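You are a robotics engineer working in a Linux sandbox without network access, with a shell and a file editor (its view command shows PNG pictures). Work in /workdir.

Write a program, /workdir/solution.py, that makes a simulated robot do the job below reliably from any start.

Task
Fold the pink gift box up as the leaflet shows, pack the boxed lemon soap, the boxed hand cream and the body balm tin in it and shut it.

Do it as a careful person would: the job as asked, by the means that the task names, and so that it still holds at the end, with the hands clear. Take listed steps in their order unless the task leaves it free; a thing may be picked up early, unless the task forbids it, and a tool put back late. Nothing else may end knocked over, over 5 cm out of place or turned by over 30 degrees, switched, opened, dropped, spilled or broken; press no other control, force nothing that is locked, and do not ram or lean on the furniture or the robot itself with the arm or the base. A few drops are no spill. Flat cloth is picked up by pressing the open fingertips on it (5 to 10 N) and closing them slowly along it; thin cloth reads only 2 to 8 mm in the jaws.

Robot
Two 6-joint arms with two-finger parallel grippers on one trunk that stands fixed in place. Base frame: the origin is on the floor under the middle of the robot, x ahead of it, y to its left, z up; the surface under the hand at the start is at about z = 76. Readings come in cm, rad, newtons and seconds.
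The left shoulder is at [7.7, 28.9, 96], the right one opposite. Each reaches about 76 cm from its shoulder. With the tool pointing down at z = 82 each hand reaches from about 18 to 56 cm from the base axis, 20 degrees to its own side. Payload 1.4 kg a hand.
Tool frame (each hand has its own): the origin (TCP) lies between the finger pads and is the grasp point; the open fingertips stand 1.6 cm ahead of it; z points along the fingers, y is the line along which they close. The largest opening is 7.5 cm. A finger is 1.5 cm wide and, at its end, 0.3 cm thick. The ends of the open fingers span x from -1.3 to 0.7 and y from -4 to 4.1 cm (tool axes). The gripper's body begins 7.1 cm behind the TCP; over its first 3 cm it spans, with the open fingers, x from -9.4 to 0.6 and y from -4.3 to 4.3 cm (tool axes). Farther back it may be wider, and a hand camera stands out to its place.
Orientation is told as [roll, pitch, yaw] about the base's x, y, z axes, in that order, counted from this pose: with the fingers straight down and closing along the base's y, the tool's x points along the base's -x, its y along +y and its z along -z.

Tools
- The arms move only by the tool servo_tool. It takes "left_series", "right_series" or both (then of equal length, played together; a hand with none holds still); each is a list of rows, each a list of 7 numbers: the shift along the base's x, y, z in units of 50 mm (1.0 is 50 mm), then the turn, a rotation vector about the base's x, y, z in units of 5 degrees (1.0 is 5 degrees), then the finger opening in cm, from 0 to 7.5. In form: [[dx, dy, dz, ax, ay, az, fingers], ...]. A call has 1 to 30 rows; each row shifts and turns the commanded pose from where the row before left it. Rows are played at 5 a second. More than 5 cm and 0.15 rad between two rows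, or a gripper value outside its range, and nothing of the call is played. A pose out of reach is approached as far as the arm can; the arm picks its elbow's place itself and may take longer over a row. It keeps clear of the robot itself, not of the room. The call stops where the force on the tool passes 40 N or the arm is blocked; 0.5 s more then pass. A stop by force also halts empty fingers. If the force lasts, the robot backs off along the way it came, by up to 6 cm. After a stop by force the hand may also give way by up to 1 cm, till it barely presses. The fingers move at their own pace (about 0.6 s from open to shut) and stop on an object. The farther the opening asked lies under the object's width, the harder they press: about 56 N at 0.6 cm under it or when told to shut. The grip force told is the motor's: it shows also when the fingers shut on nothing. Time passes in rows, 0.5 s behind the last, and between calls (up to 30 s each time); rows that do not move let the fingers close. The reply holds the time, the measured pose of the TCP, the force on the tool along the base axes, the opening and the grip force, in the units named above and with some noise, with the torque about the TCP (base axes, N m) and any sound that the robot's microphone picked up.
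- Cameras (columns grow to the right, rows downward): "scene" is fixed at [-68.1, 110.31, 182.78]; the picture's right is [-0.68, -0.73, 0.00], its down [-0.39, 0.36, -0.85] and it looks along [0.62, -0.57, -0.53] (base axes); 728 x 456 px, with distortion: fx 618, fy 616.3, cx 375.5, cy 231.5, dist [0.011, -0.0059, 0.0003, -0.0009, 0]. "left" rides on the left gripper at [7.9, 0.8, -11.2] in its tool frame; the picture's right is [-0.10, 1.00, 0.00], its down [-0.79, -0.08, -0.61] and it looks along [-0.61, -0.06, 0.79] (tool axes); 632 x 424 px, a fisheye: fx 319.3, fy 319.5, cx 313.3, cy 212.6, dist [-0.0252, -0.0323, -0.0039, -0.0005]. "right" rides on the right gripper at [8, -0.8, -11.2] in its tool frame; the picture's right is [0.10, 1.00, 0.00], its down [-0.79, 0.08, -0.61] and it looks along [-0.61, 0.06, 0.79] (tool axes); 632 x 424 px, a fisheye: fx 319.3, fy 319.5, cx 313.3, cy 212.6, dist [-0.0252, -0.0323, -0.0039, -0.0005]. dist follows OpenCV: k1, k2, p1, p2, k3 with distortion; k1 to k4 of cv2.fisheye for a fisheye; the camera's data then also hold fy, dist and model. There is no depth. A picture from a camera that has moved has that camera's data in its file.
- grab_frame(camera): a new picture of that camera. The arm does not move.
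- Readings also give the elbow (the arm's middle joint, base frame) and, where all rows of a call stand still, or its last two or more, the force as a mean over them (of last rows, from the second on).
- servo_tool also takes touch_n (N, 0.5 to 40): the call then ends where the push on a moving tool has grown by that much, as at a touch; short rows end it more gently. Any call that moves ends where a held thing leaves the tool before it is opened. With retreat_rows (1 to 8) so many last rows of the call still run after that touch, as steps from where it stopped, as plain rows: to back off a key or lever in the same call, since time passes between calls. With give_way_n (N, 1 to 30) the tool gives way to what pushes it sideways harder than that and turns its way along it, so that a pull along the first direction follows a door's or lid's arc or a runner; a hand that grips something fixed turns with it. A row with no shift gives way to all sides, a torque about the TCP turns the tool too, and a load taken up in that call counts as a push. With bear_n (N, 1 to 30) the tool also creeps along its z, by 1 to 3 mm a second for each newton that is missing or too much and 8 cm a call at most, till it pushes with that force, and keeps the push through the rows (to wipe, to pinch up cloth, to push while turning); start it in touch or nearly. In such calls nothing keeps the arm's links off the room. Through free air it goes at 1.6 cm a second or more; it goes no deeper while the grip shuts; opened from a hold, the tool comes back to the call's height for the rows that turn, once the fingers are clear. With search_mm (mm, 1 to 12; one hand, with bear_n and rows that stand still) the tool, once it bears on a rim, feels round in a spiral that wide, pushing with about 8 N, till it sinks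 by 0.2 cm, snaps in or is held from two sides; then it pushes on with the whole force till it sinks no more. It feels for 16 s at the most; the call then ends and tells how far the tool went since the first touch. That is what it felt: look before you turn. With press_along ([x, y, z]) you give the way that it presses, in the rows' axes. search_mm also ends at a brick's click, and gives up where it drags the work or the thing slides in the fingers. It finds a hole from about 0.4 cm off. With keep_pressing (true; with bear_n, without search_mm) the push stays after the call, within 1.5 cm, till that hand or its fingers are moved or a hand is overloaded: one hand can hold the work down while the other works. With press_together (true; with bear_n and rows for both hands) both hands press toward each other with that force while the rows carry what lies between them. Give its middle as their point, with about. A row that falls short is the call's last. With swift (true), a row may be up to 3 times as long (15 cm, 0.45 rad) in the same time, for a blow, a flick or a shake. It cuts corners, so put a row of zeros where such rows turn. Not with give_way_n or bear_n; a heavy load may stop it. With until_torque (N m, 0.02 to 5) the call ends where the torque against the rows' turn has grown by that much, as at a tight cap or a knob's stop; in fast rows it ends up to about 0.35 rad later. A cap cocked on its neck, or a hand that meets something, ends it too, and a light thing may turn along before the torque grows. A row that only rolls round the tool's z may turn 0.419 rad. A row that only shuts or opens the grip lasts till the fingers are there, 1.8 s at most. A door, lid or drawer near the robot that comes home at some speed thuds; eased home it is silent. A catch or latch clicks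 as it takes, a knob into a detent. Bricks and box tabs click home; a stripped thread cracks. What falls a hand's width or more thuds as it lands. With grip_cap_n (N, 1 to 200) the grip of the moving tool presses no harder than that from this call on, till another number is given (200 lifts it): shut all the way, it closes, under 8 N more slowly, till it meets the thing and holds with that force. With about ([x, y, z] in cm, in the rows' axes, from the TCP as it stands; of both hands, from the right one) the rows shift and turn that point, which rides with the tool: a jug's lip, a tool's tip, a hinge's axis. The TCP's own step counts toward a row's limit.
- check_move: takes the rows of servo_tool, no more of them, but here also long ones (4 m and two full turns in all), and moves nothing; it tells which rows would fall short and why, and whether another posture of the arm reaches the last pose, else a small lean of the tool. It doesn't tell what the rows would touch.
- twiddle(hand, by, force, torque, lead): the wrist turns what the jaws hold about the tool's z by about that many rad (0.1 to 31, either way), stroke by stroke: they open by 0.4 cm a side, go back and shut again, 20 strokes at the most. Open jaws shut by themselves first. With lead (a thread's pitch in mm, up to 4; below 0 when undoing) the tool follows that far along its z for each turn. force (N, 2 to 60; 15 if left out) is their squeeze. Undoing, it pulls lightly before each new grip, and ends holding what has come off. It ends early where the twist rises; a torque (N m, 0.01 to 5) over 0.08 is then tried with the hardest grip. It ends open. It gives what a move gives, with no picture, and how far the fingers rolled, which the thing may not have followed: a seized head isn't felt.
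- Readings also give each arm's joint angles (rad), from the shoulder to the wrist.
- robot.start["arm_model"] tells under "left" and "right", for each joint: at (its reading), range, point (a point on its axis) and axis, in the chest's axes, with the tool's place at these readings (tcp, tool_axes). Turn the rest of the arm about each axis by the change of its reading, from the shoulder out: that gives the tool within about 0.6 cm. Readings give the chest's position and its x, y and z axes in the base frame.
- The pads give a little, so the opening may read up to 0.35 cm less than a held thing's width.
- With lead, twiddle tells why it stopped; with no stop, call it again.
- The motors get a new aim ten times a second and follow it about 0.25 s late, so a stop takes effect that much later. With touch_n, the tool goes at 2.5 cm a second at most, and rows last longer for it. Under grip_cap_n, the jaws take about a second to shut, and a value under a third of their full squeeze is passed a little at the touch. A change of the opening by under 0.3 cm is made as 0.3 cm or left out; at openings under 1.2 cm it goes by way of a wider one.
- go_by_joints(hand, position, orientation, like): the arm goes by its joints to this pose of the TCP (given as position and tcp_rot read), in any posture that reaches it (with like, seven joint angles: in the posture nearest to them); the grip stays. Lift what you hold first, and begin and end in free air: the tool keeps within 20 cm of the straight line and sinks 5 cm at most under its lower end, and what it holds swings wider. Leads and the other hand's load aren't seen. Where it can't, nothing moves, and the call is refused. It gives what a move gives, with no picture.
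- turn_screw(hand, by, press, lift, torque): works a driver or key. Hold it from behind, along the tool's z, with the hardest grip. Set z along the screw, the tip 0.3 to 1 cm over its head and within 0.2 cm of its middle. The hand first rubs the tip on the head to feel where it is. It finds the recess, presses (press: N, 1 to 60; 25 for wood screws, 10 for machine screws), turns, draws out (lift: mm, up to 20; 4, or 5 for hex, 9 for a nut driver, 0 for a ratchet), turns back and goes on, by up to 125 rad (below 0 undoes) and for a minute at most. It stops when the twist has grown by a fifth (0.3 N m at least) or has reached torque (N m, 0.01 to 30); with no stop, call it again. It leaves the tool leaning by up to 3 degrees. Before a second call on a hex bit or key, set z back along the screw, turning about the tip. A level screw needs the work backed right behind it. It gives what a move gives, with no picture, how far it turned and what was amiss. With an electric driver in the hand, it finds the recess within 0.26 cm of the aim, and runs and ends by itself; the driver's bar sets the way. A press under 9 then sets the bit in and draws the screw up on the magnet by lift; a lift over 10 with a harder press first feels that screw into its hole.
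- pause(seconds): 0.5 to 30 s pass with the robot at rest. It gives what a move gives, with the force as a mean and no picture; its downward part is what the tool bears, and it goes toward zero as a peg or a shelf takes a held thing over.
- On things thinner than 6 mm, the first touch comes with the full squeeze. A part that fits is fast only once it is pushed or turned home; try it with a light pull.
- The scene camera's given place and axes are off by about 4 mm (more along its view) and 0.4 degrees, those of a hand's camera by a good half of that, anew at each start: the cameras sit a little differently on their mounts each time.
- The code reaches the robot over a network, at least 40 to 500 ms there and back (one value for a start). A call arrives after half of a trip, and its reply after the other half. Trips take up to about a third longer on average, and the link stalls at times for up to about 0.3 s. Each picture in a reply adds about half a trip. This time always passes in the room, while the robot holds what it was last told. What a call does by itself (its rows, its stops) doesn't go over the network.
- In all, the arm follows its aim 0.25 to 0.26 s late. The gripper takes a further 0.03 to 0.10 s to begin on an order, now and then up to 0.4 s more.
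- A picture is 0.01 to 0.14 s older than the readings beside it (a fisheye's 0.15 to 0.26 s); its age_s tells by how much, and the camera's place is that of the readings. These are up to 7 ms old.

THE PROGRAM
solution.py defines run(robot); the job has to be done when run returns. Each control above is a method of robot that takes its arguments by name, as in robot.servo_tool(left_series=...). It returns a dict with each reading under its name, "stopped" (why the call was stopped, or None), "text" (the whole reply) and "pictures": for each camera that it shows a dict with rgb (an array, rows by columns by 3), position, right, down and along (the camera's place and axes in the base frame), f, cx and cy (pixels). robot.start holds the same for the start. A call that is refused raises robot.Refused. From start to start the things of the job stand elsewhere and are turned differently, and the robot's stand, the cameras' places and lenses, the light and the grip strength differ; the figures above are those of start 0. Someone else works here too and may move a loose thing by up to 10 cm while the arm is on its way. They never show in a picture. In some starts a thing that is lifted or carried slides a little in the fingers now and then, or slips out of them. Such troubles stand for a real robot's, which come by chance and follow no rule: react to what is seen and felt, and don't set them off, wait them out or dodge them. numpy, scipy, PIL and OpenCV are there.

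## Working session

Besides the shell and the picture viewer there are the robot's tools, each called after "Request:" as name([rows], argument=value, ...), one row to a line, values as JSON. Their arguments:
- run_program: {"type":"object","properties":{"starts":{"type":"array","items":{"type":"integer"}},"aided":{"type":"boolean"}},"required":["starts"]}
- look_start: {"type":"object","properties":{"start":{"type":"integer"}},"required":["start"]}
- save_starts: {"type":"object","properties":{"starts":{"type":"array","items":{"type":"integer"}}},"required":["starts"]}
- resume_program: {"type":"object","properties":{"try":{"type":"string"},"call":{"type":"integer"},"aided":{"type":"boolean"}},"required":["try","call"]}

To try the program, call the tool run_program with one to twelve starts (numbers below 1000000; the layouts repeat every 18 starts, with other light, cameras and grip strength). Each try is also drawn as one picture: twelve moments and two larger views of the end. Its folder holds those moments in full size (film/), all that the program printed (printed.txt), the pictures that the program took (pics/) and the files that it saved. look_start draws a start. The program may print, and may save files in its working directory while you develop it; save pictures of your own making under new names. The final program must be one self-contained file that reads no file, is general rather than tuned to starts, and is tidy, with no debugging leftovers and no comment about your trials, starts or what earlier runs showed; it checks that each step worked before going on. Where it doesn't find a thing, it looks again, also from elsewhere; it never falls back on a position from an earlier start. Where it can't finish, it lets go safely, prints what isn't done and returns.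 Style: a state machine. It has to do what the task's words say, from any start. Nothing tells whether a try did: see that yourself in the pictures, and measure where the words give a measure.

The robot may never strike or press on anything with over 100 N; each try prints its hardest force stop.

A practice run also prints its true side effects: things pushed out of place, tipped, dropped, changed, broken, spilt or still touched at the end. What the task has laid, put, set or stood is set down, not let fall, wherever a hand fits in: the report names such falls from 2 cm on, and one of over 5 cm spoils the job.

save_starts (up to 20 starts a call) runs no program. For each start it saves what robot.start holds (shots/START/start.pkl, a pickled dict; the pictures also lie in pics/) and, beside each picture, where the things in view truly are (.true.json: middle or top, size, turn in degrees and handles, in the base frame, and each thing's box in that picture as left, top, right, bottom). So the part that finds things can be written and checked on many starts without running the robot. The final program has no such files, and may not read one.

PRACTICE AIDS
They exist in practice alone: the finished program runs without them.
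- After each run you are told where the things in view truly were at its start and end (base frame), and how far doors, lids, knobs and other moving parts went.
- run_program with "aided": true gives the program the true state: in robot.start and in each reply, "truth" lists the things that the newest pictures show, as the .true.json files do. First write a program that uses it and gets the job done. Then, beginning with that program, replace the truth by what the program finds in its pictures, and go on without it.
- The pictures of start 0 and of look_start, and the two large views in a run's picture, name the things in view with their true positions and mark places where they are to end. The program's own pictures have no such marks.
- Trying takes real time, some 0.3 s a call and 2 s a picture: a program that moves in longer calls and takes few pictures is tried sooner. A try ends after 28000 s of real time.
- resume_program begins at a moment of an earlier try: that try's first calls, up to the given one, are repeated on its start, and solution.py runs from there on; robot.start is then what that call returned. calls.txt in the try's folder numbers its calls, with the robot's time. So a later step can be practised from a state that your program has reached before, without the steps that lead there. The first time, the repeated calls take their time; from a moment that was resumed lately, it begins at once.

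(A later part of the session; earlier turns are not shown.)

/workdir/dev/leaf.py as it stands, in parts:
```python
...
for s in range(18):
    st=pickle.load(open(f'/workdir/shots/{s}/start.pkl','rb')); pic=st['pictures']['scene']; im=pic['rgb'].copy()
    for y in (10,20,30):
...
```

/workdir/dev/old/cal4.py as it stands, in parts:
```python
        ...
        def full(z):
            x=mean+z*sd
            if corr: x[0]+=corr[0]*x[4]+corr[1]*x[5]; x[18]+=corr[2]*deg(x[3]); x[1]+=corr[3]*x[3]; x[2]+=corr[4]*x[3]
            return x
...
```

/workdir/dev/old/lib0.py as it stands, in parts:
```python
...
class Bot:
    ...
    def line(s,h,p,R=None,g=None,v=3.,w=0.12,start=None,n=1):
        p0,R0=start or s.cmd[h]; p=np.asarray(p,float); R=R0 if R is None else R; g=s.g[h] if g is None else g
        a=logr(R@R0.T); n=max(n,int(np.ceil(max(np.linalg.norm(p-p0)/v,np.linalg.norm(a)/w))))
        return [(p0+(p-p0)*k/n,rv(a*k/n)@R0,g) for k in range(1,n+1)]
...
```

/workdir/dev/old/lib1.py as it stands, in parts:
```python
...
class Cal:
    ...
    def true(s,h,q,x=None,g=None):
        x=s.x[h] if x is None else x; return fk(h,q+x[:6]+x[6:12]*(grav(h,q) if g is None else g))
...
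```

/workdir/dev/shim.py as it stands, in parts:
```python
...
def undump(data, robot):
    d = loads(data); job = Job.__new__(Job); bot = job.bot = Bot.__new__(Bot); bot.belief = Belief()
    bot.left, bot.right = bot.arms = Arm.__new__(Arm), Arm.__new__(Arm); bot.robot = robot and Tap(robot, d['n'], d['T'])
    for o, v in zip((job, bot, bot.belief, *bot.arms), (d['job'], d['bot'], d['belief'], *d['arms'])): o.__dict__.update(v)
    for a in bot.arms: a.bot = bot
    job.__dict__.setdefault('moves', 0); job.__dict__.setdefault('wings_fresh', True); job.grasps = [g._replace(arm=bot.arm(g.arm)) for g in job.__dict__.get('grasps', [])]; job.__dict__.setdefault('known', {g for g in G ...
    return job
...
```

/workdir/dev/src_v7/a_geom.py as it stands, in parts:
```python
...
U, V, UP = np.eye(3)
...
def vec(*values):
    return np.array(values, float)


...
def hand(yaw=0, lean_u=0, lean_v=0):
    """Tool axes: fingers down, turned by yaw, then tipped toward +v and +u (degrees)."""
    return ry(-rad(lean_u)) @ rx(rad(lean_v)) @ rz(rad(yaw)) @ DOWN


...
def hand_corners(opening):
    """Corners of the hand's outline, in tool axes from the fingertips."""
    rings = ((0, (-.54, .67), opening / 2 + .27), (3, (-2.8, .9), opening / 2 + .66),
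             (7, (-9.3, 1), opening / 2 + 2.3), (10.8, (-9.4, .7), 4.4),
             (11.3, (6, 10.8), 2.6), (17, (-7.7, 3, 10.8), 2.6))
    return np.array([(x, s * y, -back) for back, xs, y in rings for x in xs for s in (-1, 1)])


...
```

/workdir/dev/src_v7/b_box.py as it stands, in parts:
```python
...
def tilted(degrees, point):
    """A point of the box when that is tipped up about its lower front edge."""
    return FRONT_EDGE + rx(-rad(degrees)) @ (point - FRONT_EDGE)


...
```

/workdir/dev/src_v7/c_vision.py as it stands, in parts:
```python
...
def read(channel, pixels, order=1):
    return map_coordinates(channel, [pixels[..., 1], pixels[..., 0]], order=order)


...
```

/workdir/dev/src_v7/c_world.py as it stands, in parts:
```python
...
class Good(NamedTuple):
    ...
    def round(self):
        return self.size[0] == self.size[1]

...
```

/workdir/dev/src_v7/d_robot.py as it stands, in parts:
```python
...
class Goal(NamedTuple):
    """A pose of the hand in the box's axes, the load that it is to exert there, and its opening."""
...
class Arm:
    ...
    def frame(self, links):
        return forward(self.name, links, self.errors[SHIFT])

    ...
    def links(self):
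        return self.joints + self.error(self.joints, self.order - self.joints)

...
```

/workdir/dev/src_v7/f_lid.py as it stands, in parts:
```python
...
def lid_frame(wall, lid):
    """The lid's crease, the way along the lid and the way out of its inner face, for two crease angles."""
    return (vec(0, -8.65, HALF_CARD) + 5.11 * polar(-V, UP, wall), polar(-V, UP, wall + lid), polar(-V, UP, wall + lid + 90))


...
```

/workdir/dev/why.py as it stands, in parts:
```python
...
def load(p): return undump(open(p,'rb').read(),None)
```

View /tmp/a.png

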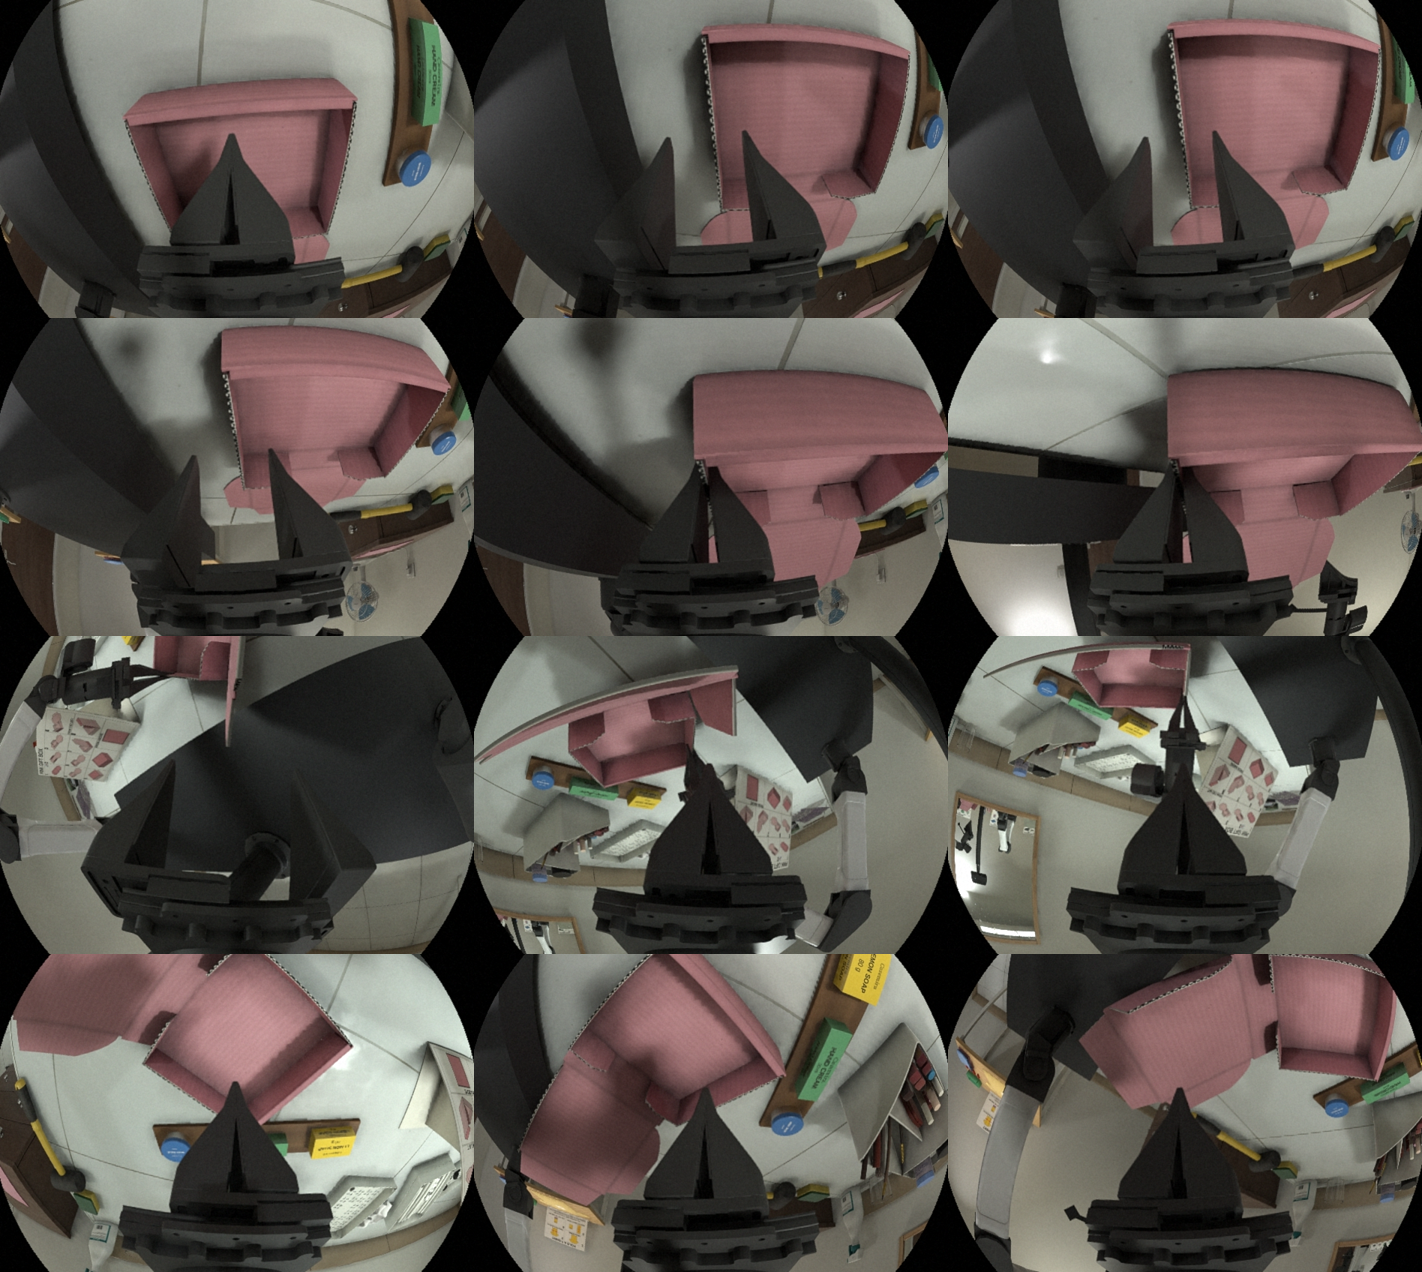

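```bash
cd /workdir; cat src/a_geom.py | sed -n 1,208p
```

```text
"""Fold the pink gift box as its leaflet shows, pack the three toiletries and shut the lid.

Lengths are in cm. The box's own axes are u (away from the robot), v (to the box's front)
and z (up from the table). A hand's place is the point between its fingertips.
"""
import collections
import contextlib
import copy
import enum
import functools
import itertools
import re
from typing import NamedTuple

import cv2
import numpy as np
from scipy.ndimage import map_coordinates
from scipy.optimize import least_squares
from scipy.spatial.distance import cdist
from scipy.spatial.transform import Rotation

rad, deg, norm = np.radians, np.degrees, np.linalg.norm
U, V, UP = np.eye(3)
ZERO = np.zeros(3)
TABLE = 76.0
LEFT, RIGHT = HANDS = ('left', 'right')
SCENE = 'scene'
SIDE = {LEFT: 1., RIGHT: -1.}
OTHER = {LEFT: RIGHT, RIGHT: LEFT}


class Setback(Exception):
    """A step did not go as it should have."""


# ---------------------------------------------------------------- geometry

def vec(*values):
    return np.array(values, float)


def unit(v):
    return v / (norm(v, axis=-1, keepdims=True) + 1e-12)


def turn(rotvec):
    return cv2.Rodrigues(np.asarray(rotvec, float))[0]


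def rotvec(R):
    return Rotation.from_matrix(R).as_rotvec()


def rx(a):
    c, s = np.cos(a), np.sin(a)
    return np.array([[1, 0, 0], [0, c, -s], [0, s, c]])


def ry(a):
    c, s = np.cos(a), np.sin(a)
    return np.array([[c, 0, s], [0, 1, 0], [-s, 0, c]])


def rz(a):
    c, s = np.cos(a), np.sin(a)
    return np.array([[c, -s, 0], [s, c, 0], [0, 0, 1]])


def wrap(a):
    return (a + np.pi) % (2 * np.pi) - np.pi


def polar(first, second, degrees):
    """The direction that is turned from the first one toward the second."""
    return np.cos(rad(degrees)) * first + np.sin(rad(degrees)) * second


def balls(points, radius):
    return np.c_[points, np.full(len(points), radius)]


def grid(*axes):
    return np.array(list(itertools.product(*axes)), float)


def segment_distance(points, a, b):
    t = np.clip((points - a) @ (b - a) / ((b - a) @ (b - a)), 0, 1)
    return norm(points - a - t[:, None] * (b - a), axis=1)


# ---------------------------------------------------------------- the arms' build

DOWN = np.diag([-1., 1, -1])
TIP = vec(0, 0, 1.66)
LIMITS = np.array([[-2.583, 3.019], [-1.536, 2.059], [0.035, 3.054],
                   [-1.536, 1.536], [0.035, 3.107], [-2.059, 2.059]])
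STIFFNESS = vec(80, 80, 80, 10, 10, 10)
SHOULDER = {LEFT: vec(6, 30), RIGHT: vec(6, -30)}
UPPER_ARM, FOREARM, FOREARM_KINK = 26.4, np.hypot(24.5, 6), np.arctan2(6, 24.5)
PLATE = np.array([(-10, -42, 80), (16.4, 42, 85)])
LINK_WEIGHTS = vec(1.4, 1, .45, .4, .65) * 9.81


def hand(yaw=0, lean_u=0, lean_v=0):
    """Tool axes: fingers down, turned by yaw, then tipped toward +v and +u (degrees)."""
    return ry(-rad(lean_u)) @ rx(rad(lean_v)) @ rz(rad(yaw)) @ DOWN


def forward(h, q, shift=ZERO):
    """Fingertips, tool axes, and each joint's place and axis, for joint angles q."""
    s = SIDE[h]
    base, Ra = vec(*SHOULDER[h], 96) + shift, rz(-s * q[0])
    shoulder, Rb = base + 2 * Ra[:, 0], Ra @ ry(q[1])
    elbow, Rc = shoulder + UPPER_ARM * Rb[:, 2], Rb @ ry(q[2] - np.pi / 2)
    wrist, Rd = elbow + Rc @ vec(24.5, 0, 6), Rc @ ry(q[3] - np.pi / 2)
    palm, Re = wrist - 7.4 * Rd[:, 2], Rd @ rx(s * (q[4] - np.pi / 2))
    R = Re @ rz(s * q[5]) @ DOWN
    places = np.array([base, shoulder, elbow, wrist, palm, palm])
    axes = np.array([-s * UP, Ra[:, 1], Ra[:, 1], Ra[:, 1], s * Rd[:, 0], s * Re[:, 2]])
    return palm + R @ (vec(4.4, 0, 16.63) + TIP), R, places, axes


def inverse(h, tip, R):
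    """Joint angles for a pose, and the margin (rad) to the nearest limit; below 0 is out of reach."""
    s = SIDE[h]
    palm = tip - R @ (vec(4.4, 0, 16.63) + TIP) - vec(*SHOULDER[h], 96)
    azimuth = np.arctan2(palm[1], palm[0])
    z = rz(-azimuth) @ R[:, 2]
    sideways, pitch = np.arcsin(np.clip(z[1], -1, 1)), np.arctan2(-z[0], -z[2])
    out, up = np.hypot(palm[0], palm[1]) - 2 + 7.4 * np.sin(pitch), palm[2] + 7.4 * np.cos(pitch)
    span = np.hypot(out, up)
    bend = np.arccos(np.clip((span ** 2 - UPPER_ARM ** 2 - FOREARM ** 2) / (2 * UPPER_ARM * FOREARM), -1, 1))
    q1 = np.arctan2(out, up) - np.arctan2(FOREARM * np.sin(bend), UPPER_ARM + FOREARM * np.cos(bend))
    q2 = bend + FOREARM_KINK
    roll = (rz(azimuth) @ ry(pitch) @ rx(sideways)).T @ R @ DOWN
    q = vec(-s * azimuth, q1, q2, wrap(pitch + np.pi - q1 - q2), np.pi / 2 + s * sideways,
            s * np.arctan2(roll[1, 0], roll[0, 0]))
    return q, min(joint_margin(q), (UPPER_ARM + FOREARM - span) / 10, (norm(palm[:2]) - 8) / 15)


def nearest(h, tip, R, start):
    """The joint angles that come nearest to a pose that is out of reach; its place counts more than its turn."""
    def misfit(q):
        at, axes, *_ = forward(h, q)
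        return np.r_[at - tip, 4 * rotvec(axes @ R.T)]

    low, high = np.maximum(LIMITS[:, 0] + .04, [-9, -9, FOREARM_KINK + .1, -9, -9, -9]), LIMITS[:, 1] - .04
    fit = least_squares(misfit, np.clip(start, low, high), bounds=(low, high), max_nfev=15)
    return fit.x, norm(fit.fun)


def joint_margin(q):
    return min((q - LIMITS[:, 0]).min(), (LIMITS[:, 1] - q).min())


def gravity_torque(h, q):
    _, R, P, axes = forward(h, q)
    middles = np.vstack([(P[1:4] + P[2:5]) / 2, P[4] + 3 * R[:, 2], P[4] + 8 * R[:, 2] + R[:, 0]])
    torque = np.zeros(6)
    for i in range(1, 6):
        lever = LINK_WEIGHTS[i - 1:] @ (middles[i - 1:] - P[i]) / 100
        torque[i] = lever[0] * axes[i, 1] - lever[1] * axes[i, 0]
    return torque


def hand_distance(points, opening):
    """Signed distance of points (tool axes, from the fingertips) to the fingers, body and camera."""
    def solid(*faces):
        faces = np.array(faces)
        return norm(np.maximum(faces, 0), axis=0) + np.minimum(faces.max(0), 0)

    top = np.maximum
    x, wide, back = points[..., 0], np.abs(points[..., 1]), -points[..., 2]
    y = wide - opening / 2
    return np.min([
        solid(top(-back, back - 3), top(x - .67 - .06 * back, (-.54 - .73 * back - x) / 1.24),
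              top(-y, y - .27 - .13 * back)),
        solid(top(3 - back, back - 8), top(x - 1, top((2.37 - 1.7 * back - x) / 1.97, -9.2 - x)),
              top(-y, top((y + .6 - .42 * back) / 1.08, y - 2.3))),
        solid(top(7.6 - back, back - 10.8), top(x - .7, -9.4 - x), wide - 4.4),
        solid(top(10 - back, back - 22), np.hypot(x + 4.4, wide) - 3.3),
        solid(top(11.3 - back, back - 17), top(x - 10.8, -x), wide - 2.6)], axis=0)


def hand_corners(opening):
    """Corners of the hand's outline, in tool axes from the fingertips."""
    rings = ((0, (-.54, .67), opening / 2 + .27), (3, (-2.8, .9), opening / 2 + .66),
             (7, (-9.3, 1), opening / 2 + 2.3), (10.8, (-9.4, .7), 4.4),
             (11.3, (6, 10.8), 2.6), (17, (-7.7, 3, 10.8), 2.6))
    return np.array([(x, s * y, -back) for back, xs, y in rings for x in xs for s in (-1, 1)])


def limbs(frame):
    """Both ends and the radius of the upper arm, the forearm, the wrist and the motor that stands out ahead of the wrist."""
    _, _, P, axes = frame
    ahead = np.cross(axes[3], unit(P[3] - P[4]))
    return (P[1], P[2], 4.), (P[2], P[3], 3.7), (P[3], P[4], 4.), (P[4], P[4] + 7.5 * ahead, 3.8)


def arm_balls(frame, opening):
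    """Balls (x, y, z, radius) that roughly cover an arm and its hand."""
    tip, R, *_ = frame
    links = [balls(np.linspace(a, b, int(norm(b - a) / 3.5) + 1), radius) for a, b, radius in limbs(frame)]
    fingers = [(x, s * (opening / 2 + y), z, r) for s in (-1, 1)
               for x, y, z, r in ((0, 0, -.7, 1), (-.8, 0, -2.7, 1.9), (-1.3, .3, -5, 2.6), (-4.5, .3, -6, 2.6))]
    parts = np.array(fingers + [(x, y, -9, 3.3) for x in (-1.8, -6.8) for y in (-2.2, 2.2)]
                     + [(-4.4, 0, -14, 4), (3, 0, -15, 2), (8.5, 0, -13.5, 3)])
    return np.vstack(links + [np.c_[parts[:, :3] @ R.T + tip, parts[:, 3]]])
```

```bash
cd /workdir; cat dev/shim.py | head -120; cat dev/off.py | head -60; ls shots | head -30
```

```text
# ================================================================ DEV SHIM
import pickle, base64, sys, time
np.set_printoptions(precision=2, suppress=True, linewidth=200)
NM = lambda n: {'lid flap': 'flap'}.get(n, n).replace('right', 'near').replace('left', 'far').replace('lid wing', 'wing')
AB = lambda n: ''.join({'near': 'N', 'far': 'F'}.get(w, w[0]) for w in n.split())
class Tap:
    def __init__(s, r, n=0, T=None):
        s._r = r; s.n = n; s.start = r.start; s.T = T or {}; s.Refused = r.Refused; s.log = []; s.t = 0; s.note(r.start); s.fresh = set()
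    def note(s, r):
        s.t = r.get('time', s.t); s.fresh = set()
        for t in r.get('truth') or []:
            k = NM(t['name'][14:]) if t['name'].startswith('pink') else t['name']; s.T[k] = t; s.fresh.add(k)
        f = [norm(r.get(h + '_contact_force', [0])) for h in HANDS]
        if max(f) > 32: print('  FORCE', s.n, np.round(f))
        if r.get('stopped'): print('  TEXT', s.n, r['stopped'][:75], [r[h + '_grip_width'] for h in HANDS], np.round(f))
        for l in r.get('text', '').split('\n'):
            if l.startswith('stopped'): continue
            if any(k in l for k in ('heard', 'out of reach', 'leant', 'stopped in', 'left the', 'slip')) and s.n: print('  TEXT', s.n, l[:150])
    def __getattr__(s, k):
        def call(**kw):
            s.n += 1
            try: r = getattr(s._r, k)(**kw)
            except s.Refused as e: print('  TEXT', s.n, 'REFUSED', k, str(e)[:200]); raise
            if k != 'check_move': s.note(r)
            return r
        return call
def true_pose(tap):
    t = tap.T.get('')
    if t is None: return None
    p = np.r_[t['centre'][:2], wrap(rad(t['yaw'] - 180))]
    p[:2] -= (rz(p[2]) @ tilted(t['tilt'], ZERO))[:2]
    return p
def angles(tap):
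    return ' '.join(f"{AB(n)}{tap.T[n]['now']:.0f}" + '?' * (n not in tap.fresh) for n in BLANK.names[1:] if n in tap.T and abs(tap.T[n]['now']) >= 1)
def errors(bot):
    tap = bot.robot; p = true_pose(tap)
    if p is None: return str((bot.belief.state[:3] * [1, 1, 57.3]).round(1)) + ' ' + ' '.join(f'{AB(n)}{bot.box[n]:.0f}' for n in BLANK.names[1:] if abs(bot.box[n]) > 2)
    return 'e' + str(((bot.belief.state[:3] - p) * [1, 1, 57.3]).round(1)) + '?' * ('' not in tap.fresh) + ' ' + ' '.join(f"{AB(n)}{bot.box[n]:.0f}/{tap.T[n]['now']:.0f}" for n in BLANK.names[1:] if n in tap.fresh and abs(bot.box[n] - tap.T[n]['now']) > 3)
def tell(arm, tag, pad=ZERO):
    bot = arm.bot; at, R = arm.pose(pad); p = true_pose(bot.robot)
    print(' ', tag, arm.name[0], at.round(1), 'F', (bot.box.axes.T @ arm.force).round().astype(int), 'g%.1f' % arm.width, angles(bot.robot), '' if p is None else (p * [1, 1, 57.3]).round(1))
def plain(o):
    if isinstance(o, Belief): return ('B', o.__dict__)
    return o
class Pick(pickle.Pickler):
    def persistent_id(s, o): return ('A', o.arm.name, o.tip, o.R, tuple(o.spot)) if isinstance(o, Grasp) else ('S', o.name) if isinstance(o, State) else ('G', GOODS.index(o)) if isinstance(o, Good) else ('P', tuple(o)) if isinstance(o, Goal) else None
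class Unpick(pickle.Unpickler):
    def persistent_load(s, p): return Grasp(*p[1:4], Goal(*p[4])) if p[0] == 'A' else State[p[1]] if p[0] == 'S' else Goal(*p[1]) if p[0] == 'P' else GOODS[p[1]]
import io
def dumps(o): b = io.BytesIO(); Pick(b).dump(o); return b.getvalue()
def loads(b): return Unpick(io.BytesIO(b)).load()
def dump(job):
    bot = job.bot; skip = ('robot', 'bot', 'belief', 'left', 'right', 'arms', 'states')
    f = lambda o: {k: v for k, v in o.__dict__.items() if k not in skip}
    return dumps(dict(job=f(job), bot=f(bot), belief=f(bot.belief), arms=[f(a) for a in bot.arms], n=bot.robot.n, T=bot.robot.T, t=bot.robot.t))
def undump(data, robot):
    d = loads(data); job = Job.__new__(Job); bot = job.bot = Bot.__new__(Bot); bot.belief = Belief()
    bot.left, bot.right = bot.arms = Arm.__new__(Arm), Arm.__new__(Arm); bot.robot = robot and Tap(robot, d['n'], d['T'])
    for o, v in zip((job, bot, bot.belief, *bot.arms), (d['job'], d['bot'], d['belief'], *d['arms'])): o.__dict__.update(v)
    for a in bot.arms: a.bot = bot
    job.__dict__.setdefault('moves', 0); job.__dict__.setdefault('wings_fresh', True); job.grasps = [g._replace(arm=bot.arm(g.arm)) for g in job.__dict__.get('grasps', [])]; job.__dict__.setdefault('known', {g for g in GOODS if g.name in bot.things}); [a.__dict__.setdefault('grasp', TRAY_GRASP) for a in bot.arms]
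    return job
JOB = [None]
def mark(name):
    tap = JOB[0].bot.robot; open(f'm{tap.n}.pkl', 'wb').write(dump(JOB[0])); p = true_pose(tap)
    print(f'## {name} @{tap.n} t{tap.t:.0f}', angles(tap), '' if p is None else (p * [1, 1, 57.3]).round(1), [a.width for a in JOB[0].bot.arms] * (name == 'RECOVER'))
_look, _view = Bot.look, Bot.view
def view(self, camera, picture=None):
    v = _view(self, camera, picture); v.call = 0 if picture else self.robot.n; return v
def look(self, view, *guesses, **kw):
    before = dump(JOB[0]); fit = _look(self, view, *guesses, **kw)
    self.robot.log.append(dict(call=view.call, camera=view.camera, state=before, guesses=guesses, fresh=self.robot.fresh, pic={k: v for k, v in view.picture.items() if k != 'rgb'}))
    print(f'  look@{view.call} {view.camera[0]} {fit.found[0]:.0f}/{fit.expected[0]:.0f} s{fit.surprise:.0f}' + ' BAD' * (not fit.sound), errors(self)); return fit
Bot.look, Bot.view = look, view
_shows = Fit.shows
def shows(self, name):
    i = BLANK.names.index(name); T = JOB[0].bot.robot.T; r = _shows(self, name)
    print(f"  ? {AB(name)} {self.found[i]:.0f}/{self.expected[i]:.0f} sd{self.belief.spread(name):.1f} {self.belief.box[name]:.0f}/{T[name]['now'] if name in T else np.nan:.0f}" + ' UNSEEN' * (not r)); return r
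Fit.shows = shows
BLOB = None
MOCK = False
STOP = None
class Halt(BaseException): pass
def traced(f):
    @functools.wraps(f)
    def g(first, *a, **k):
        bot = getattr(first, 'bot', first)
        if isinstance(bot, Rehearsal): return f(first, *a, **k)
        print(f'> {f.__name__}', *[x.name if hasattr(x, 'name') else np.round(x * [1, 1, 57.3] if f.__name__ in ('carry_box', 'hold_tray') else x, 1) if isinstance(x, np.ndarray) else x for x in a if not isinstance(x, Grasp)], f'@{bot.robot.n} t{bot.robot.t:.0f}')
        r = f(first, *a, **k); p = true_pose(bot.robot); print('  =', angles(bot.robot), '' if p is None else (p * [1, 1, 57.3]).round(1)); return r
    return g
for _n in 'drag_blank carry_box loosen_far_side loosen_near_side lift_side crease_side turn_ear loosen_front prefold_front roll_front click_front level_wall_top hold_tray spread_side raise_lid fold_wing fold_flap shut_lid lid_stays_shut pack_good draw_nearer slide_free'.split():
    if _n in globals(): globals()[_n] = traced(globals()[_n])
def staged(name):
    f = getattr(Job, name)
    def g(self):
        if self.state.name == STOP: mark(STOP); raise Halt
        if getattr(self, 'marked', None) != self.state: self.marked = self.state; mark(self.state.name)
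        else: open(f'm{self.bot.robot.n}.pkl', 'wb').write(dump(self))
        return f(self)
    setattr(Job, name, g)
for _n in 'survey raise_sides turn_ears fold_front raise_back turn_wings turn_flap pack shut recover'.split(): staged(_n)
_note = Job.note_good
def note_good(self, good, pose):
    t = [v for k, v in self.bot.robot.T.items() if good.name in k]
    print('  good', good.name, None if pose is None else np.r_[pose[:3], deg(pose[3:])].round(1), *([t[0]['centre'], t[0]['yaw'], t[0]['tilt']] if t else [])); return _note(self, good, pose)
Job.note_good = note_good
_leaf = find_leaflet
def find_leaflet(views):
    r = _leaf(views); print('  leaflet', None if r is None else (r[-11, :2].round(1), r[0, :2].round(1))); return r
def run(robot):
    if BLOB:
        key = lambda d: abs(loads(d).get('t', 0) - robot.start.get('time', 0))
        job = undump(min(map(base64.b64decode, BLOB), key=key), robot)
    else: job = Job(Tap(robot))
    JOB[0] = job; t0 = time.time(); so = sys.stdout
    if not MOCK: sys.stdout = open('log.txt', 'w', buffering=1)
    try: (globals().get('main') or Job.run)(job)
"""offline replay of logged looks"""
import glob,os,json
exec(''.join(open(f).read() for f in sorted(glob.glob('/workdir/src/*.py'))+['/workdir/dev/shim.py']))
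Bot.look,Bot.view=_look,_view
Fit.shows=_shows; Job.note_good=_note; find_leaflet=_leaf
def tile(ims,cols,path='/tmp/a.png',scale=1):
    ims=[cv2.resize(i,None,fx=scale,fy=scale,interpolation=cv2.INTER_AREA if scale<1 else cv2.INTER_CUBIC) for i in ims]
    h=max(i.shape[0] for i in ims); w=max(i.shape[1] for i in ims); rows=-(-len(ims)//cols); o=np.zeros((rows*h,cols*w,3),np.uint8)
    for k,i in enumerate(ims): o[k//cols*h:k//cols*h+i.shape[0],k%cols*w:k%cols*w+i.shape[1]]=i
    cv2.imwrite(path,o[...,::-1])
def folder(n,s=None): return sorted(glob.glob(f'/workdir/runs/{n:03d}_start{"*" if s is None else s}'))[0]
def looks(n,s=None):
    d=folder(n,s); L=pickle.load(open(d+'/looks.pkl','rb')); files=sorted(glob.glob(d+'/pics/*.png'),key=lambda f:int(os.path.basename(f).split('_')[0])); J={}
    for f in files:
        j=json.load(open(f[:-4]+'.json')); J[f]=j
    for e in L:
        c=[f for f in files if f.endswith(e['camera']+'.png') and np.allclose(J[f]['position'],e['pic']['position'],atol=.011) and abs(J[f].get('age_s',0)-e['pic'].get('age_s',0))<1e-3]
        e['file']=c[0] if c else None
    return [e for e in L if e['file']]
def revive(e):
    job=undump(e['state'],None); pic=dict(e['pic'],rgb=cv2.imread(e['file'])[...,::-1].copy()); b=copy.deepcopy(job.bot.belief)
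    v=job.bot.view(e['camera'],pic); job.bot.belief=b; v.place(b.state); e['T']=loads(e['state'])['T']; return job,v
def truth_box(T,default=None,fresh=None):
    st=np.zeros(BOX_SIZE) if default is None else default.state.copy()
    for n,t in T.items():
        if 'now' in t and n in BLANK.names: st[crease_index(n)]=rad(t['now'])
    st[:3]=*T['']['centre'][:2],wrap(rad(T['']['yaw']-180)); x0=st[:3].copy()
    P=[(BLANK.names.index(n or 'base'),t['centre']) for n,t in T.items() if n in ('','front wall','wall top','back wall','lid','near side','far side') and (fresh is None or n in fresh or n=='')]
    def f(x):
        st[:3]=x; st[3]=rad(T['']['tilt']); R,t=Box(st).frames()
        return np.concatenate([(R[i]@np.r_[(lambda o:(o.min(0)+o.max(0))/2)(BLANK.panels[BLANK.names[i]][3]),0]+t[i]-c)[:2] for i,c in P]+[[(x[2]-x0[2])*3]])
    f(least_squares(f,x0).x); return Box(st)
def draw(v,belief,text=''):
    v.place(belief.state); im=v.picture['rgb'].copy(); im[v.clear==0]//=2; E=Edges(v,belief.box)
    if len(E.point):
        sh,f=find_edges(v,E.pixel,E.normal,np.full(len(E.point),3.),E.strip,E.lined)
        for p,f,g,l in zip(E.pixel,f,f&(abs(sh)<1.5),E.lined): cv2.circle(im,(int(p[0]*8),int(p[1]*8)),12,(0,255,255*int(l)) if g else (255,255,0) if f else (255,0,0),-1,cv2.LINE_AA,3)
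    cv2.putText(im,text,(5,20),0,.6,(255,255,0),2); return im
0
1
10
11
12
13
14
15
16
17
2
3
4
5
6
7
8
9
```

```bash
cd /workdir; cat dev/mockall.sh; cat dev/mock.py | head -90; python3 - <<'E'
import json,glob,numpy as np
for s in range(18):
    T={}
    for f in glob.glob(f'shots/{s}/pics/*.true.json'):
        d=json.load(open(f))
        d=d if isinstance(d,list) else d.get('things',d)
        for t in d: T[t['name']]=t
    print(s,'; '.join(f"{n} {np.round(t['centre'],0).tolist()} {t.get('size')} {t.get('yaw')}" for n,t in T.items() if not n.startswith('pink') and 'centre' in t and t['centre'][1]<-20 and t['centre'][0]<66 and 74<t['centre'][2]<110))
E
```

```text
#!/bin/bash
cd /workdir/dev; echo ${@:-$(seq 0 17)} | tr ' ' '\n' | xargs -P 2 -n 1 python3 mock2.py
"""dry run of a resumed experiment: perfect arm, checks row limits and reach"""
import sys,runpy,pickle,base64,os,numpy as np
from scipy.spatial.transform import Rotation as Rot
os.chdir('/tmp'); G=runpy.run_path('/workdir/solution.py'); G=G['run'].__globals__
rv=G['rv']; rad=G['rad']; cv2=G['cv2']; exec(open('/workdir/dev/geo.py').read())
class M:
    class Refused(Exception): pass
    def __init__(s):
        d=pickle.loads(base64.b64decode(G['BLOB'])); s.c=dict(d['cmd']); s.g=dict(d['g']); s.n=0; s.start=s.rep()
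    def rep(s):
        r={'stopped':None,'text':'time','time':0,'truth':[],'pictures':{}}
        for h,(p,R) in s.c.items():
            r[h+'_position']=list(p); r[h+'_tcp_rot']=list(Rot.from_matrix(R@G['R_DOWN']).as_euler('xyz')); r[h+'_contact_force']=np.zeros(3); r[h+'_grip_width']=s.g[h]; r[h+'_gripper_force']=0; r[h+'_moment']=np.zeros(3)
            r[h+'_joint angles']=list(np.insert(G['ik'](h,p,R)[0],2,0))
        return r
    def servo_tool(s,**k):
        s.n+=1
        for h in ('left','right'):
            for row in k.get(h+'_series',[]):
                row=np.array(row); assert np.linalg.norm(row[:3])<=1.0001 and np.linalg.norm(row[3:6])*5<=8.6,row
                p,R=s.c[h]; s.c[h]=(p+5*row[:3],Rot.from_rotvec(np.radians(5*row[3:6])).as_matrix()@R); s.g[h]=row[6]
                q,m=G['ik'](h,*s.c[h])
                if m<0.005: print('!!MOCK reach',s.n,h,s.c[h][0],np.degrees(q),m,file=sys.stderr)
        B=sys._getframe(1).f_locals.get('s')
        try:
            g=hands_gap(*[(*B.aim(h),B.g[h]) for h in ('left','right')])
            if g[0]<.6: print('!!MOCK hands',s.n,g,file=sys.stderr)
        except AttributeError: pass
        return s.rep()
    def check_move(s,**k): return {'text':'ok'}
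    def pause(s,seconds): return s.rep()
    def grab_frame(s,camera): return {'pictures':{camera:None},'truth':[]}
m=M(); so=sys.stdout; sys.stdout=open('/tmp/mock.out','w')
try: G['run'](m)
finally: sys.stdout.flush(); sys.stdout=so; os.system('grep REACH /tmp/mock.out | head -5')
print('mock ok',m.n,'calls')
0 
1 
2 
3 
4 
5 body balm tin [54.0, -26.0, 78.0] [5.2, 5.2, 2.4] -100.0
6 body balm tin [59.0, -23.0, 78.0] [5.2, 5.2, 2.4] -94.0
7 
8 
9 
10 
11 body balm tin [54.0, -24.0, 78.0] [5.2, 5.2, 2.4] -91.0
12 body balm tin [54.0, -32.0, 78.0] [5.2, 5.2, 2.4] -92.0
13 
14 
15 
16 
17 body balm tin [64.0, -28.0, 78.0] [5.2, 5.2, 2.4] -81.0
```

```bash
cd /workdir/dev; export OMP_NUM_THREADS=1; cat > /tmp/o.py <<'E'
import pickle,cv2,numpy as np,glob,json
def proj(pic,P):
    R=np.array([pic['right'],pic['down'],pic['along']]); c=(P-np.array(pic['position']))@R.T
    r=np.hypot(c[:,0],c[:,1]); th=np.arctan2(r,c[:,2]); k=pic['dist']; td=th*(1+k[0]*th**2+k[1]*th**4+k[2]*th**6+k[3]*th**8)
    return np.c_[pic['cx']+pic['f']*td*c[:,0]/r,pic['cy']+pic['fy']*td*c[:,1]/r],th
ims=[]
for s in range(18):
    st=pickle.load(open(f'/workdir/shots/{s}/start.pkl','rb')); pic=st['pictures']['right']
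    X,Y=np.meshgrid(np.arange(70,15,-.2),np.arange(-15,-65,-.2),indexing='ij'); P=np.c_[X.ravel(),Y.ravel(),np.full(X.size,77.)]
    uv,th=proj(pic,P); im=cv2.remap(np.asarray(pic['rgb']),uv[:,0].reshape(X.shape).astype('f'),uv[:,1].reshape(X.shape).astype('f'),cv2.INTER_LINEAR)
    im=im.copy()
    for x in range(20,70,10): cv2.line(im,(0,(70-x)*5),(8,(70-x)*5),(255,255,0)); cv2.putText(im,str(x),(8,(70-x)*5),0,.35,(255,255,0))
    for y in range(-20,-65,-10): cv2.putText(im,str(y),((-15-y)*5-10,270),0,.35,(255,255,0))
    cv2.rectangle(im,((-15+30)*5,(70-42)*5),((-15+49)*5,(70-26)*5),(0,255,0))
    cv2.putText(im,str(s),(200,20),0,.7,(0,255,255),2); ims.append(im)
cv2.imwrite('/tmp/a.png',np.vstack([np.hstack(ims[i:i+6]) for i in (0,6,12)])[...,::-1])
E
python3 /tmp/o.py
```

```text
(no output)
```

View /tmp/a.png

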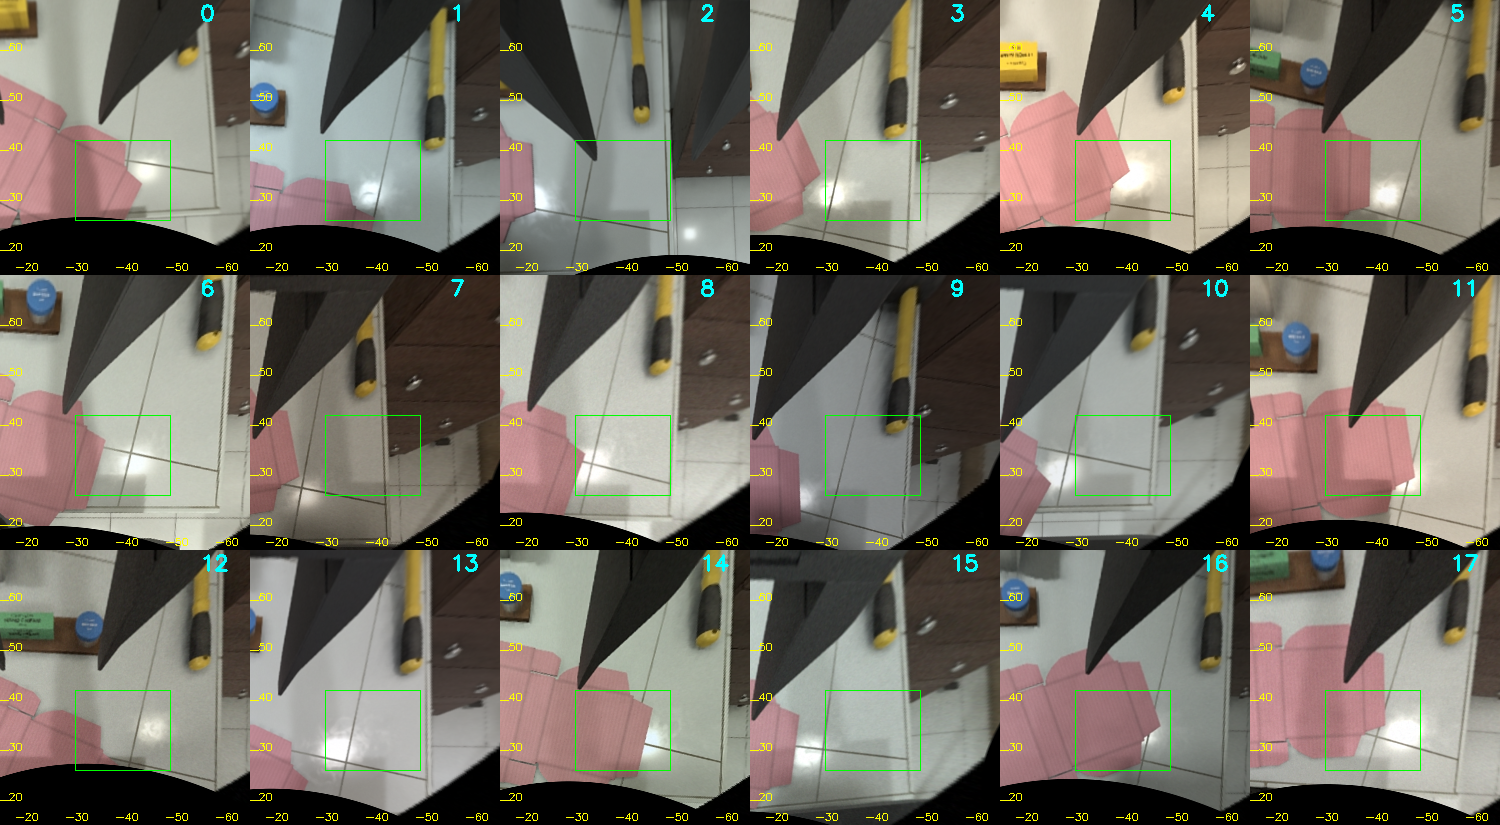

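```bash
cd /workdir/dev; export OMP_NUM_THREADS=1; cat mock2.py | head -80; cat > /tmp/o.py <<'E'
exec(open('/workdir/dev/off.py').read())
def under(tilt, wall, lid, gap, force=0., lean=45):
    crease, along, inward = lid_frame(wall, lid)
    return Goal(tilted(tilt, crease + 16 * along - gap * inward), hand(-75, 15, lean), force * inward)
for g in [Goal(vec(0,-38,9),hand(-75,15,30)),under(27,-3,-2,5),under(18,15,8,1.5,1),under(9,35,12,.5,1),under(0,52,12,.3,1),under(0,50,4,3,0,40),under(0,30,0,4,0,40)]:
    c=hand_corners(0)@g.R.T+g.at+vec(34,-7,0); k=np.argsort(c[:,2])[:1]; far=c[c[:,2]<10]
    print(g.at.round(1), c[k].round(1), far[far[:,1]<-38].round(1).tolist())
job=undump(open('/workdir/runs/118_start309/m423.pkl','rb').read(),None); a=job.bot.right
tip,R,P,_=a.frame(a.links()); c=hand_corners(0)@R.T+tip-76*UP; print(tip, c[np.argsort(c[:,2])[:8]])
E
python3 /tmp/o.py
```

```text
"""kinematic dry run with rendered-free looks: perfect arm, the belief is taken as true"""
import sys,runpy,pickle,os,numpy as np,json,glob
from scipy.spatial.transform import Rotation as Rot
os.makedirs('/tmp/mock',exist_ok=True); os.chdir('/tmp/mock'); G=runpy.run_path('/workdir/solution.py')['run'].__globals__
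globals().update({k:v for k,v in G.items() if not k.startswith('__')})
class M:
    class Refused(Exception): pass
    def __init__(s,n):
        s.start=st=pickle.load(open(f'/workdir/shots/{n}/start.pkl','rb')); s.n=0; s.rows=0
        s.c={h:(np.array(st[h+'_position']),Rot.from_euler('xyz',st[h+'_tcp_rot']).as_matrix()@DOWN) for h in HANDS}; s.g={h:7.5 for h in HANDS}
        if G['BLOB']:
            j=undump(base64.b64decode(G['BLOB'][0]),None)
            for a in j.bot.arms: p,R,*_=forward(a.name,a.order); s.c[a.name]=p-R@TIP,R; s.g[a.name]=a.opening
        s.c0={h:(np.array(st[h+'_position']),Rot.from_euler('xyz',st[h+'_tcp_rot']).as_matrix()@DOWN) for h in HANDS}
    def rep(s):
        r={'stopped':None,'text':'','time':s.rows*.2+s.n*.7,'pictures':{}}
        for h,(p,R) in s.c.items():
            r[h+'_position']=list(p); r[h+'_tcp_rot']=list(Rot.from_matrix(R@DOWN).as_euler('xyz')); r[h+'_contact_force']=np.zeros(3); r[h+'_grip_width']=max(s.g[h],getattr(s,'w',.2))
        return r
    def servo_tool(s,**k):
        s.n+=1; s.rows+=max(len(k.get(h+'_series',[])) for h in HANDS)
        for h in HANDS:
            assert len(k.get(h+'_series',[]))<=30
            for row in k.get(h+'_series',[]):
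                row=np.array(row); assert norm(row[:3])<=1 and norm(row[3:6])*5<=8.59 and 0<=row[6]<=7.5,row
                p,R=s.c[h]; s.c[h]=(p+5*row[:3],turn(rad(5*row[3:6]))@R); s.g[h]=row[6]
        return s.rep()
    def go_by_joints(s,hand,position,orientation,like): s.n+=1; assert norm(s.c[hand][0]-position)<.3,(s.c[hand][0],position); return s.rep()
    def check_move(s,**k): return {'text':'ok'}
    def pause(s,seconds): s.rows+=seconds*5; return s.rep()
    def grab_frame(s,camera):
        pic=dict(s.start['pictures'][camera]); pic['mock']=True
        if camera!=SCENE:
            (p0,R0),(p,R)=s.c0[camera],s.c[camera]; T=R@R0.T; pic['position']=p+T@(pic['position']-p0)
            for k in ('right','down','along'): pic[k]=T@pic[k]
        return {'pictures':{camera:pic}}
real=G['_look']
def fake(self,view,*g,**kw):
    if not view.picture.get('mock'): return real(self,view,*g,**kw)
    f=Fit.__new__(Fit); b=self.belief; e=Edges(view,b.box); f.found=f.expected=e.carried.sum(0); f.sound=len(e.point)>=20; f.surprise=0; f.share=1
    if f.sound: J=e.slopes(view,b.state); b.cov=np.linalg.inv(np.linalg.inv(b.cov)+J.T@J/EDGE_NOISE**2)
    return f
G['MOCK']=True; G['_look']=fake; G['fit_seat']=lambda p,s:(np.zeros(6),np.eye(6)*1e-6)
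if os.path.exists('/workdir/dev/mock_extra.py'): exec(open('/workdir/dev/mock_extra.py').read())
for n in map(int,sys.argv[1:]):
    so=sys.stdout; sys.stdout=open(f'/tmp/mock/out{n}','w'); e='ok'
    try: G['run'](M(n))
    except Exception as x:
        import traceback; tb=traceback.extract_tb(x.__traceback__); e=repr(x)+' '+' > '.join(f'{t.name}:{t.lineno}' for t in tb[2:])
    sys.stdout.close(); sys.stdout=so; print(n,e,os.popen(f"grep -E '!!|END|Stopped|Setback|While' /tmp/mock/out{n} | cut -c1-150 | head -8").read().strip())
[  0. -38.   9.] [[ 34.  -45.5   8.7]] [[34.0, -45.5, 8.7], [34.4, -45.4, 8.9], [33.5, -44.5, 9.2], [34.0, -44.4, 9.4]]
[  0.  -28.1  11.5] [[ 34.7 -46.8   9.8]] [[34.7, -46.8, 9.8]]
[  0.  -25.1  17.7] [[ 34.7 -43.8  16. ]] []
[  0.  -21.5  19.4] [[ 34.7 -40.2  17.7]] []
[  0.  -19.1  18.4] [[ 34.7 -37.8  16.7]] []
[  0.  -23.8  15.2] [[ 34.4 -42.6  14.5]] []
[  0.  -28.9   7.2] [[ 34.4 -47.8   6.5]] [[34.0, -40.1, 7.7], [35.1, -39.8, 8.2], [34.4, -47.8, 6.5], [38.5, -46.9, 8.4], [31.8, -50.7, 8.4]]
[ 33.69 -35.83  83.57] [[ 33.99 -47.66   6.73]
 [ 33.67 -36.28   7.17]
 [ 34.15 -36.18   7.39]
 [ 33.18 -35.39   7.82]
 [ 33.63 -39.97   7.98]
 [ 33.66 -35.29   8.04]
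 [ 34.81 -39.72   8.53]
 [ 31.4  -50.6    8.6 ]]
```

```bash
cd /workdir; sed -n 1,26p src/d_robot.py; sed -n 300,412p src/d_robot.py
```

```text
# ---------------------------------------------------------------- the robot

OPEN, SHUT, FULL_GRIP = 7.5, 0., 200.
PLATE_RIM = grid([PLATE[1, 0]], range(-42, 43), np.linspace(*PLATE[:, 2], 5))
TRUNK = np.array([(x, y, z, .8) for x, z in ((16.4, 80), (16.4, 82.5), (16.4, 85), (13, 85), (9, 85))
                  for y in range(-42, 43, 2)] + [(-4.5, 0, z, 3) for z in range(86, 140, 3)])
JOINT_TRAVEL = vec(35, 35, 30, 22, 20, 8)
NO_GIVE, MOST_GIVE = np.zeros(6), rad([5, 7, 6, 13, 13, 13])
PARKING = (((24, 21, 96), 0, 0, 0), ((32, 38, 97), 0, 0, 0), ((36, 46, 97), -40, 20, -10), ((22, 30, 99), 0, 0, 0))
OVERVIEWS = ((0, 2, 17, 0, 0), (0, 6, 14, -70, -15), (-6, 10, 22, 0, 0))


class Goal(NamedTuple):
    """A pose of the hand in the box's axes, the load that it is to exert there, and its opening."""
    at: np.ndarray
    R: np.ndarray
    force: np.ndarray = ZERO
    torque: np.ndarray = ZERO
    opening: float = None


class Arm:
    """One arm. Its joints are soft: the order leads the joints by the give that makes a force."""


class Bot:
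    """Both arms, the cameras and what is believed about the box and the things around it."""

    def __init__(self, robot):
        self.robot, self.belief, self.heard = robot, Belief(), ''
        self.left, self.right = self.arms = Arm(self, LEFT), Arm(self, RIGHT)
        self.gains = {camera: white_balance(picture) for camera, picture in robot.start['pictures'].items()}
        self.things, self.caution, self.doubted = {}, .4, None

    @property
    def box(self):
        return self.belief.box

    def arm(self, name):
        return self.left if name == LEFT else self.right

    def other(self, arm):
        return self.arm(OTHER[arm.name])

    def fixtures(self):
        return np.vstack([TRUNK, *self.things.values()])

    def obstacles(self, arm):
        card = self.box.surface(rims=True)
        return np.vstack([balls(card[card[:, 2] > TABLE + .6], .15), self.fixtures(), self.other(arm).balls()])

    def play(self, ways, **options):
        """Play each arm's rows, those of two arms stretched to the same length."""
        length, rows = max(map(len, ways.values())), {arm: [(arm.order, arm.give, arm.opening)] for arm in ways}
        for i in range(1, length + 1):
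            targets = {arm: way[-(-i * len(way) // length) - 1] for arm, way in ways.items()}
            steps = [tool_step(arm.name, rows[arm][-1][0], target[0]) for arm, target in targets.items()]
            count = int(max(max(norm(shift) / 4.5, norm(swing) / .135) for shift, swing in steps)) + 1
            for arm, (order, give, opening) in targets.items():
                rows[arm] += [(q, give, opening) for q in np.linspace(rows[arm][-1][0], order, count + 1)[1:]]
        for i in range(0, max(map(len, rows.values())) - 1, 30):
            series = {arm.name + '_series': servo_rows(arm.name, own[i:i + 31]) for arm, own in rows.items()}
            reply = self.robot.servo_tool(**series, **options)
            loss = re.search(r'row (\d+) \((\w+) hand\): the held thing left', reply['stopped'] or '')
            done = i + (int(loss[1]) if loss else 30)
            for arm, own in rows.items():
                arm.order, arm.give, arm.opening = own[:done + 1][-1]
            if loss and not self.arm(loss[2]).carries():
                rest = {arm: rows.get(arm, [])[done:] or [(arm.order, arm.give, arm.opening)] for arm in self.arms}
                self.take(reply)
                return self.play(rest)
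            if self.take(reply):
                raise Setback(reply['stopped'] or 'an arm fell short of its place')

    def take(self, reply):
        """Take in a reply, and tell whether the robot has dropped an arm's order."""
        for arm in self.arms:
            arm.take(reply)
        self.heard += ' '.join(line for line in reply['text'].splitlines() if line.startswith('heard'))
        self.caution += .4 * ("would meet the robot's body" in reply['text'] and self.caution < 1.5)
        short = [arm for arm in self.arms if reply['stopped'] or f'{arm.name} hand out of reach' in reply['text']]
        for arm in short:
            arm.order, arm.give = arm.joints, NO_GIVE
        return bool(short)

    def wait(self, seconds):
        self.take(self.robot.pause(seconds=seconds))

    def view(self, camera, picture=None):
        picture = picture or self.robot.grab_frame(camera=camera)['pictures'][camera]
        hiding = np.vstack([arm.balls() for arm in self.arms if arm.name != camera])
        if camera == SCENE:
            return View(camera, picture, self.gains[camera], hiding)
        arm, (position, axes) = self.arm(camera), camera_pose(picture)
        R = axes @ arm.seat[1].T
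        q = inverse(camera, position - R @ arm.seat[0], R)[0]
        arm.fade(q)
        view = View(camera, picture, self.gains[camera], hiding, functools.partial(arm.camera_at, q, arm.order - q))
        view.place(self.belief.state)
        view.blank_out(*arm.frame(q + arm.error(q, arm.order - q))[:2], arm.width)
        return view

    def look(self, view, *guesses, about=None):
        """Update the belief from a view, trying it also with each guess at crease angles; about one panel, only if that shows."""
        priors = [copy.deepcopy(self.belief) for _ in range(1 + len(guesses))]
        for prior, guess in zip(priors[1:], guesses):
            for name, angle in guess.items():
                prior.expect(name, angle, 8)
        fit = max((Fit(view, prior) for prior in priors), key=lambda f: f.score)
        if fit.share < .75:
            view.place(self.belief.state)
            pose = self.seek([view], self.belief.state[POSE], (12, 12, rad(24)))
            for prior in priors:
                prior.reset(POSE, pose, (2, 2, .1))
            moved = max((Fit(view, prior) for prior in priors), key=lambda f: f.score)
            fit = moved if moved.score > fit.score + 25 else fit
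        if fit.shows(about) if about else fit.sound:
            self.belief = fit.belief
        view.place(self.belief.state)
        return fit

    def can(self, routine, pose, slack):
        """Whether the arms would have room for a routine with the box at some pose."""
        try:
            routine(Rehearsal(self, pose, slack))
        except Setback:
            return False
        return True

    def seek(self, views, around, spans):
        points = self.box.local(self.box.surface())
        return search(views, points, np.ones(len(points)), around, spans)[0]


class StandIn(Arm):
    """An arm in a rehearsal: it goes straight from goal to goal."""
```

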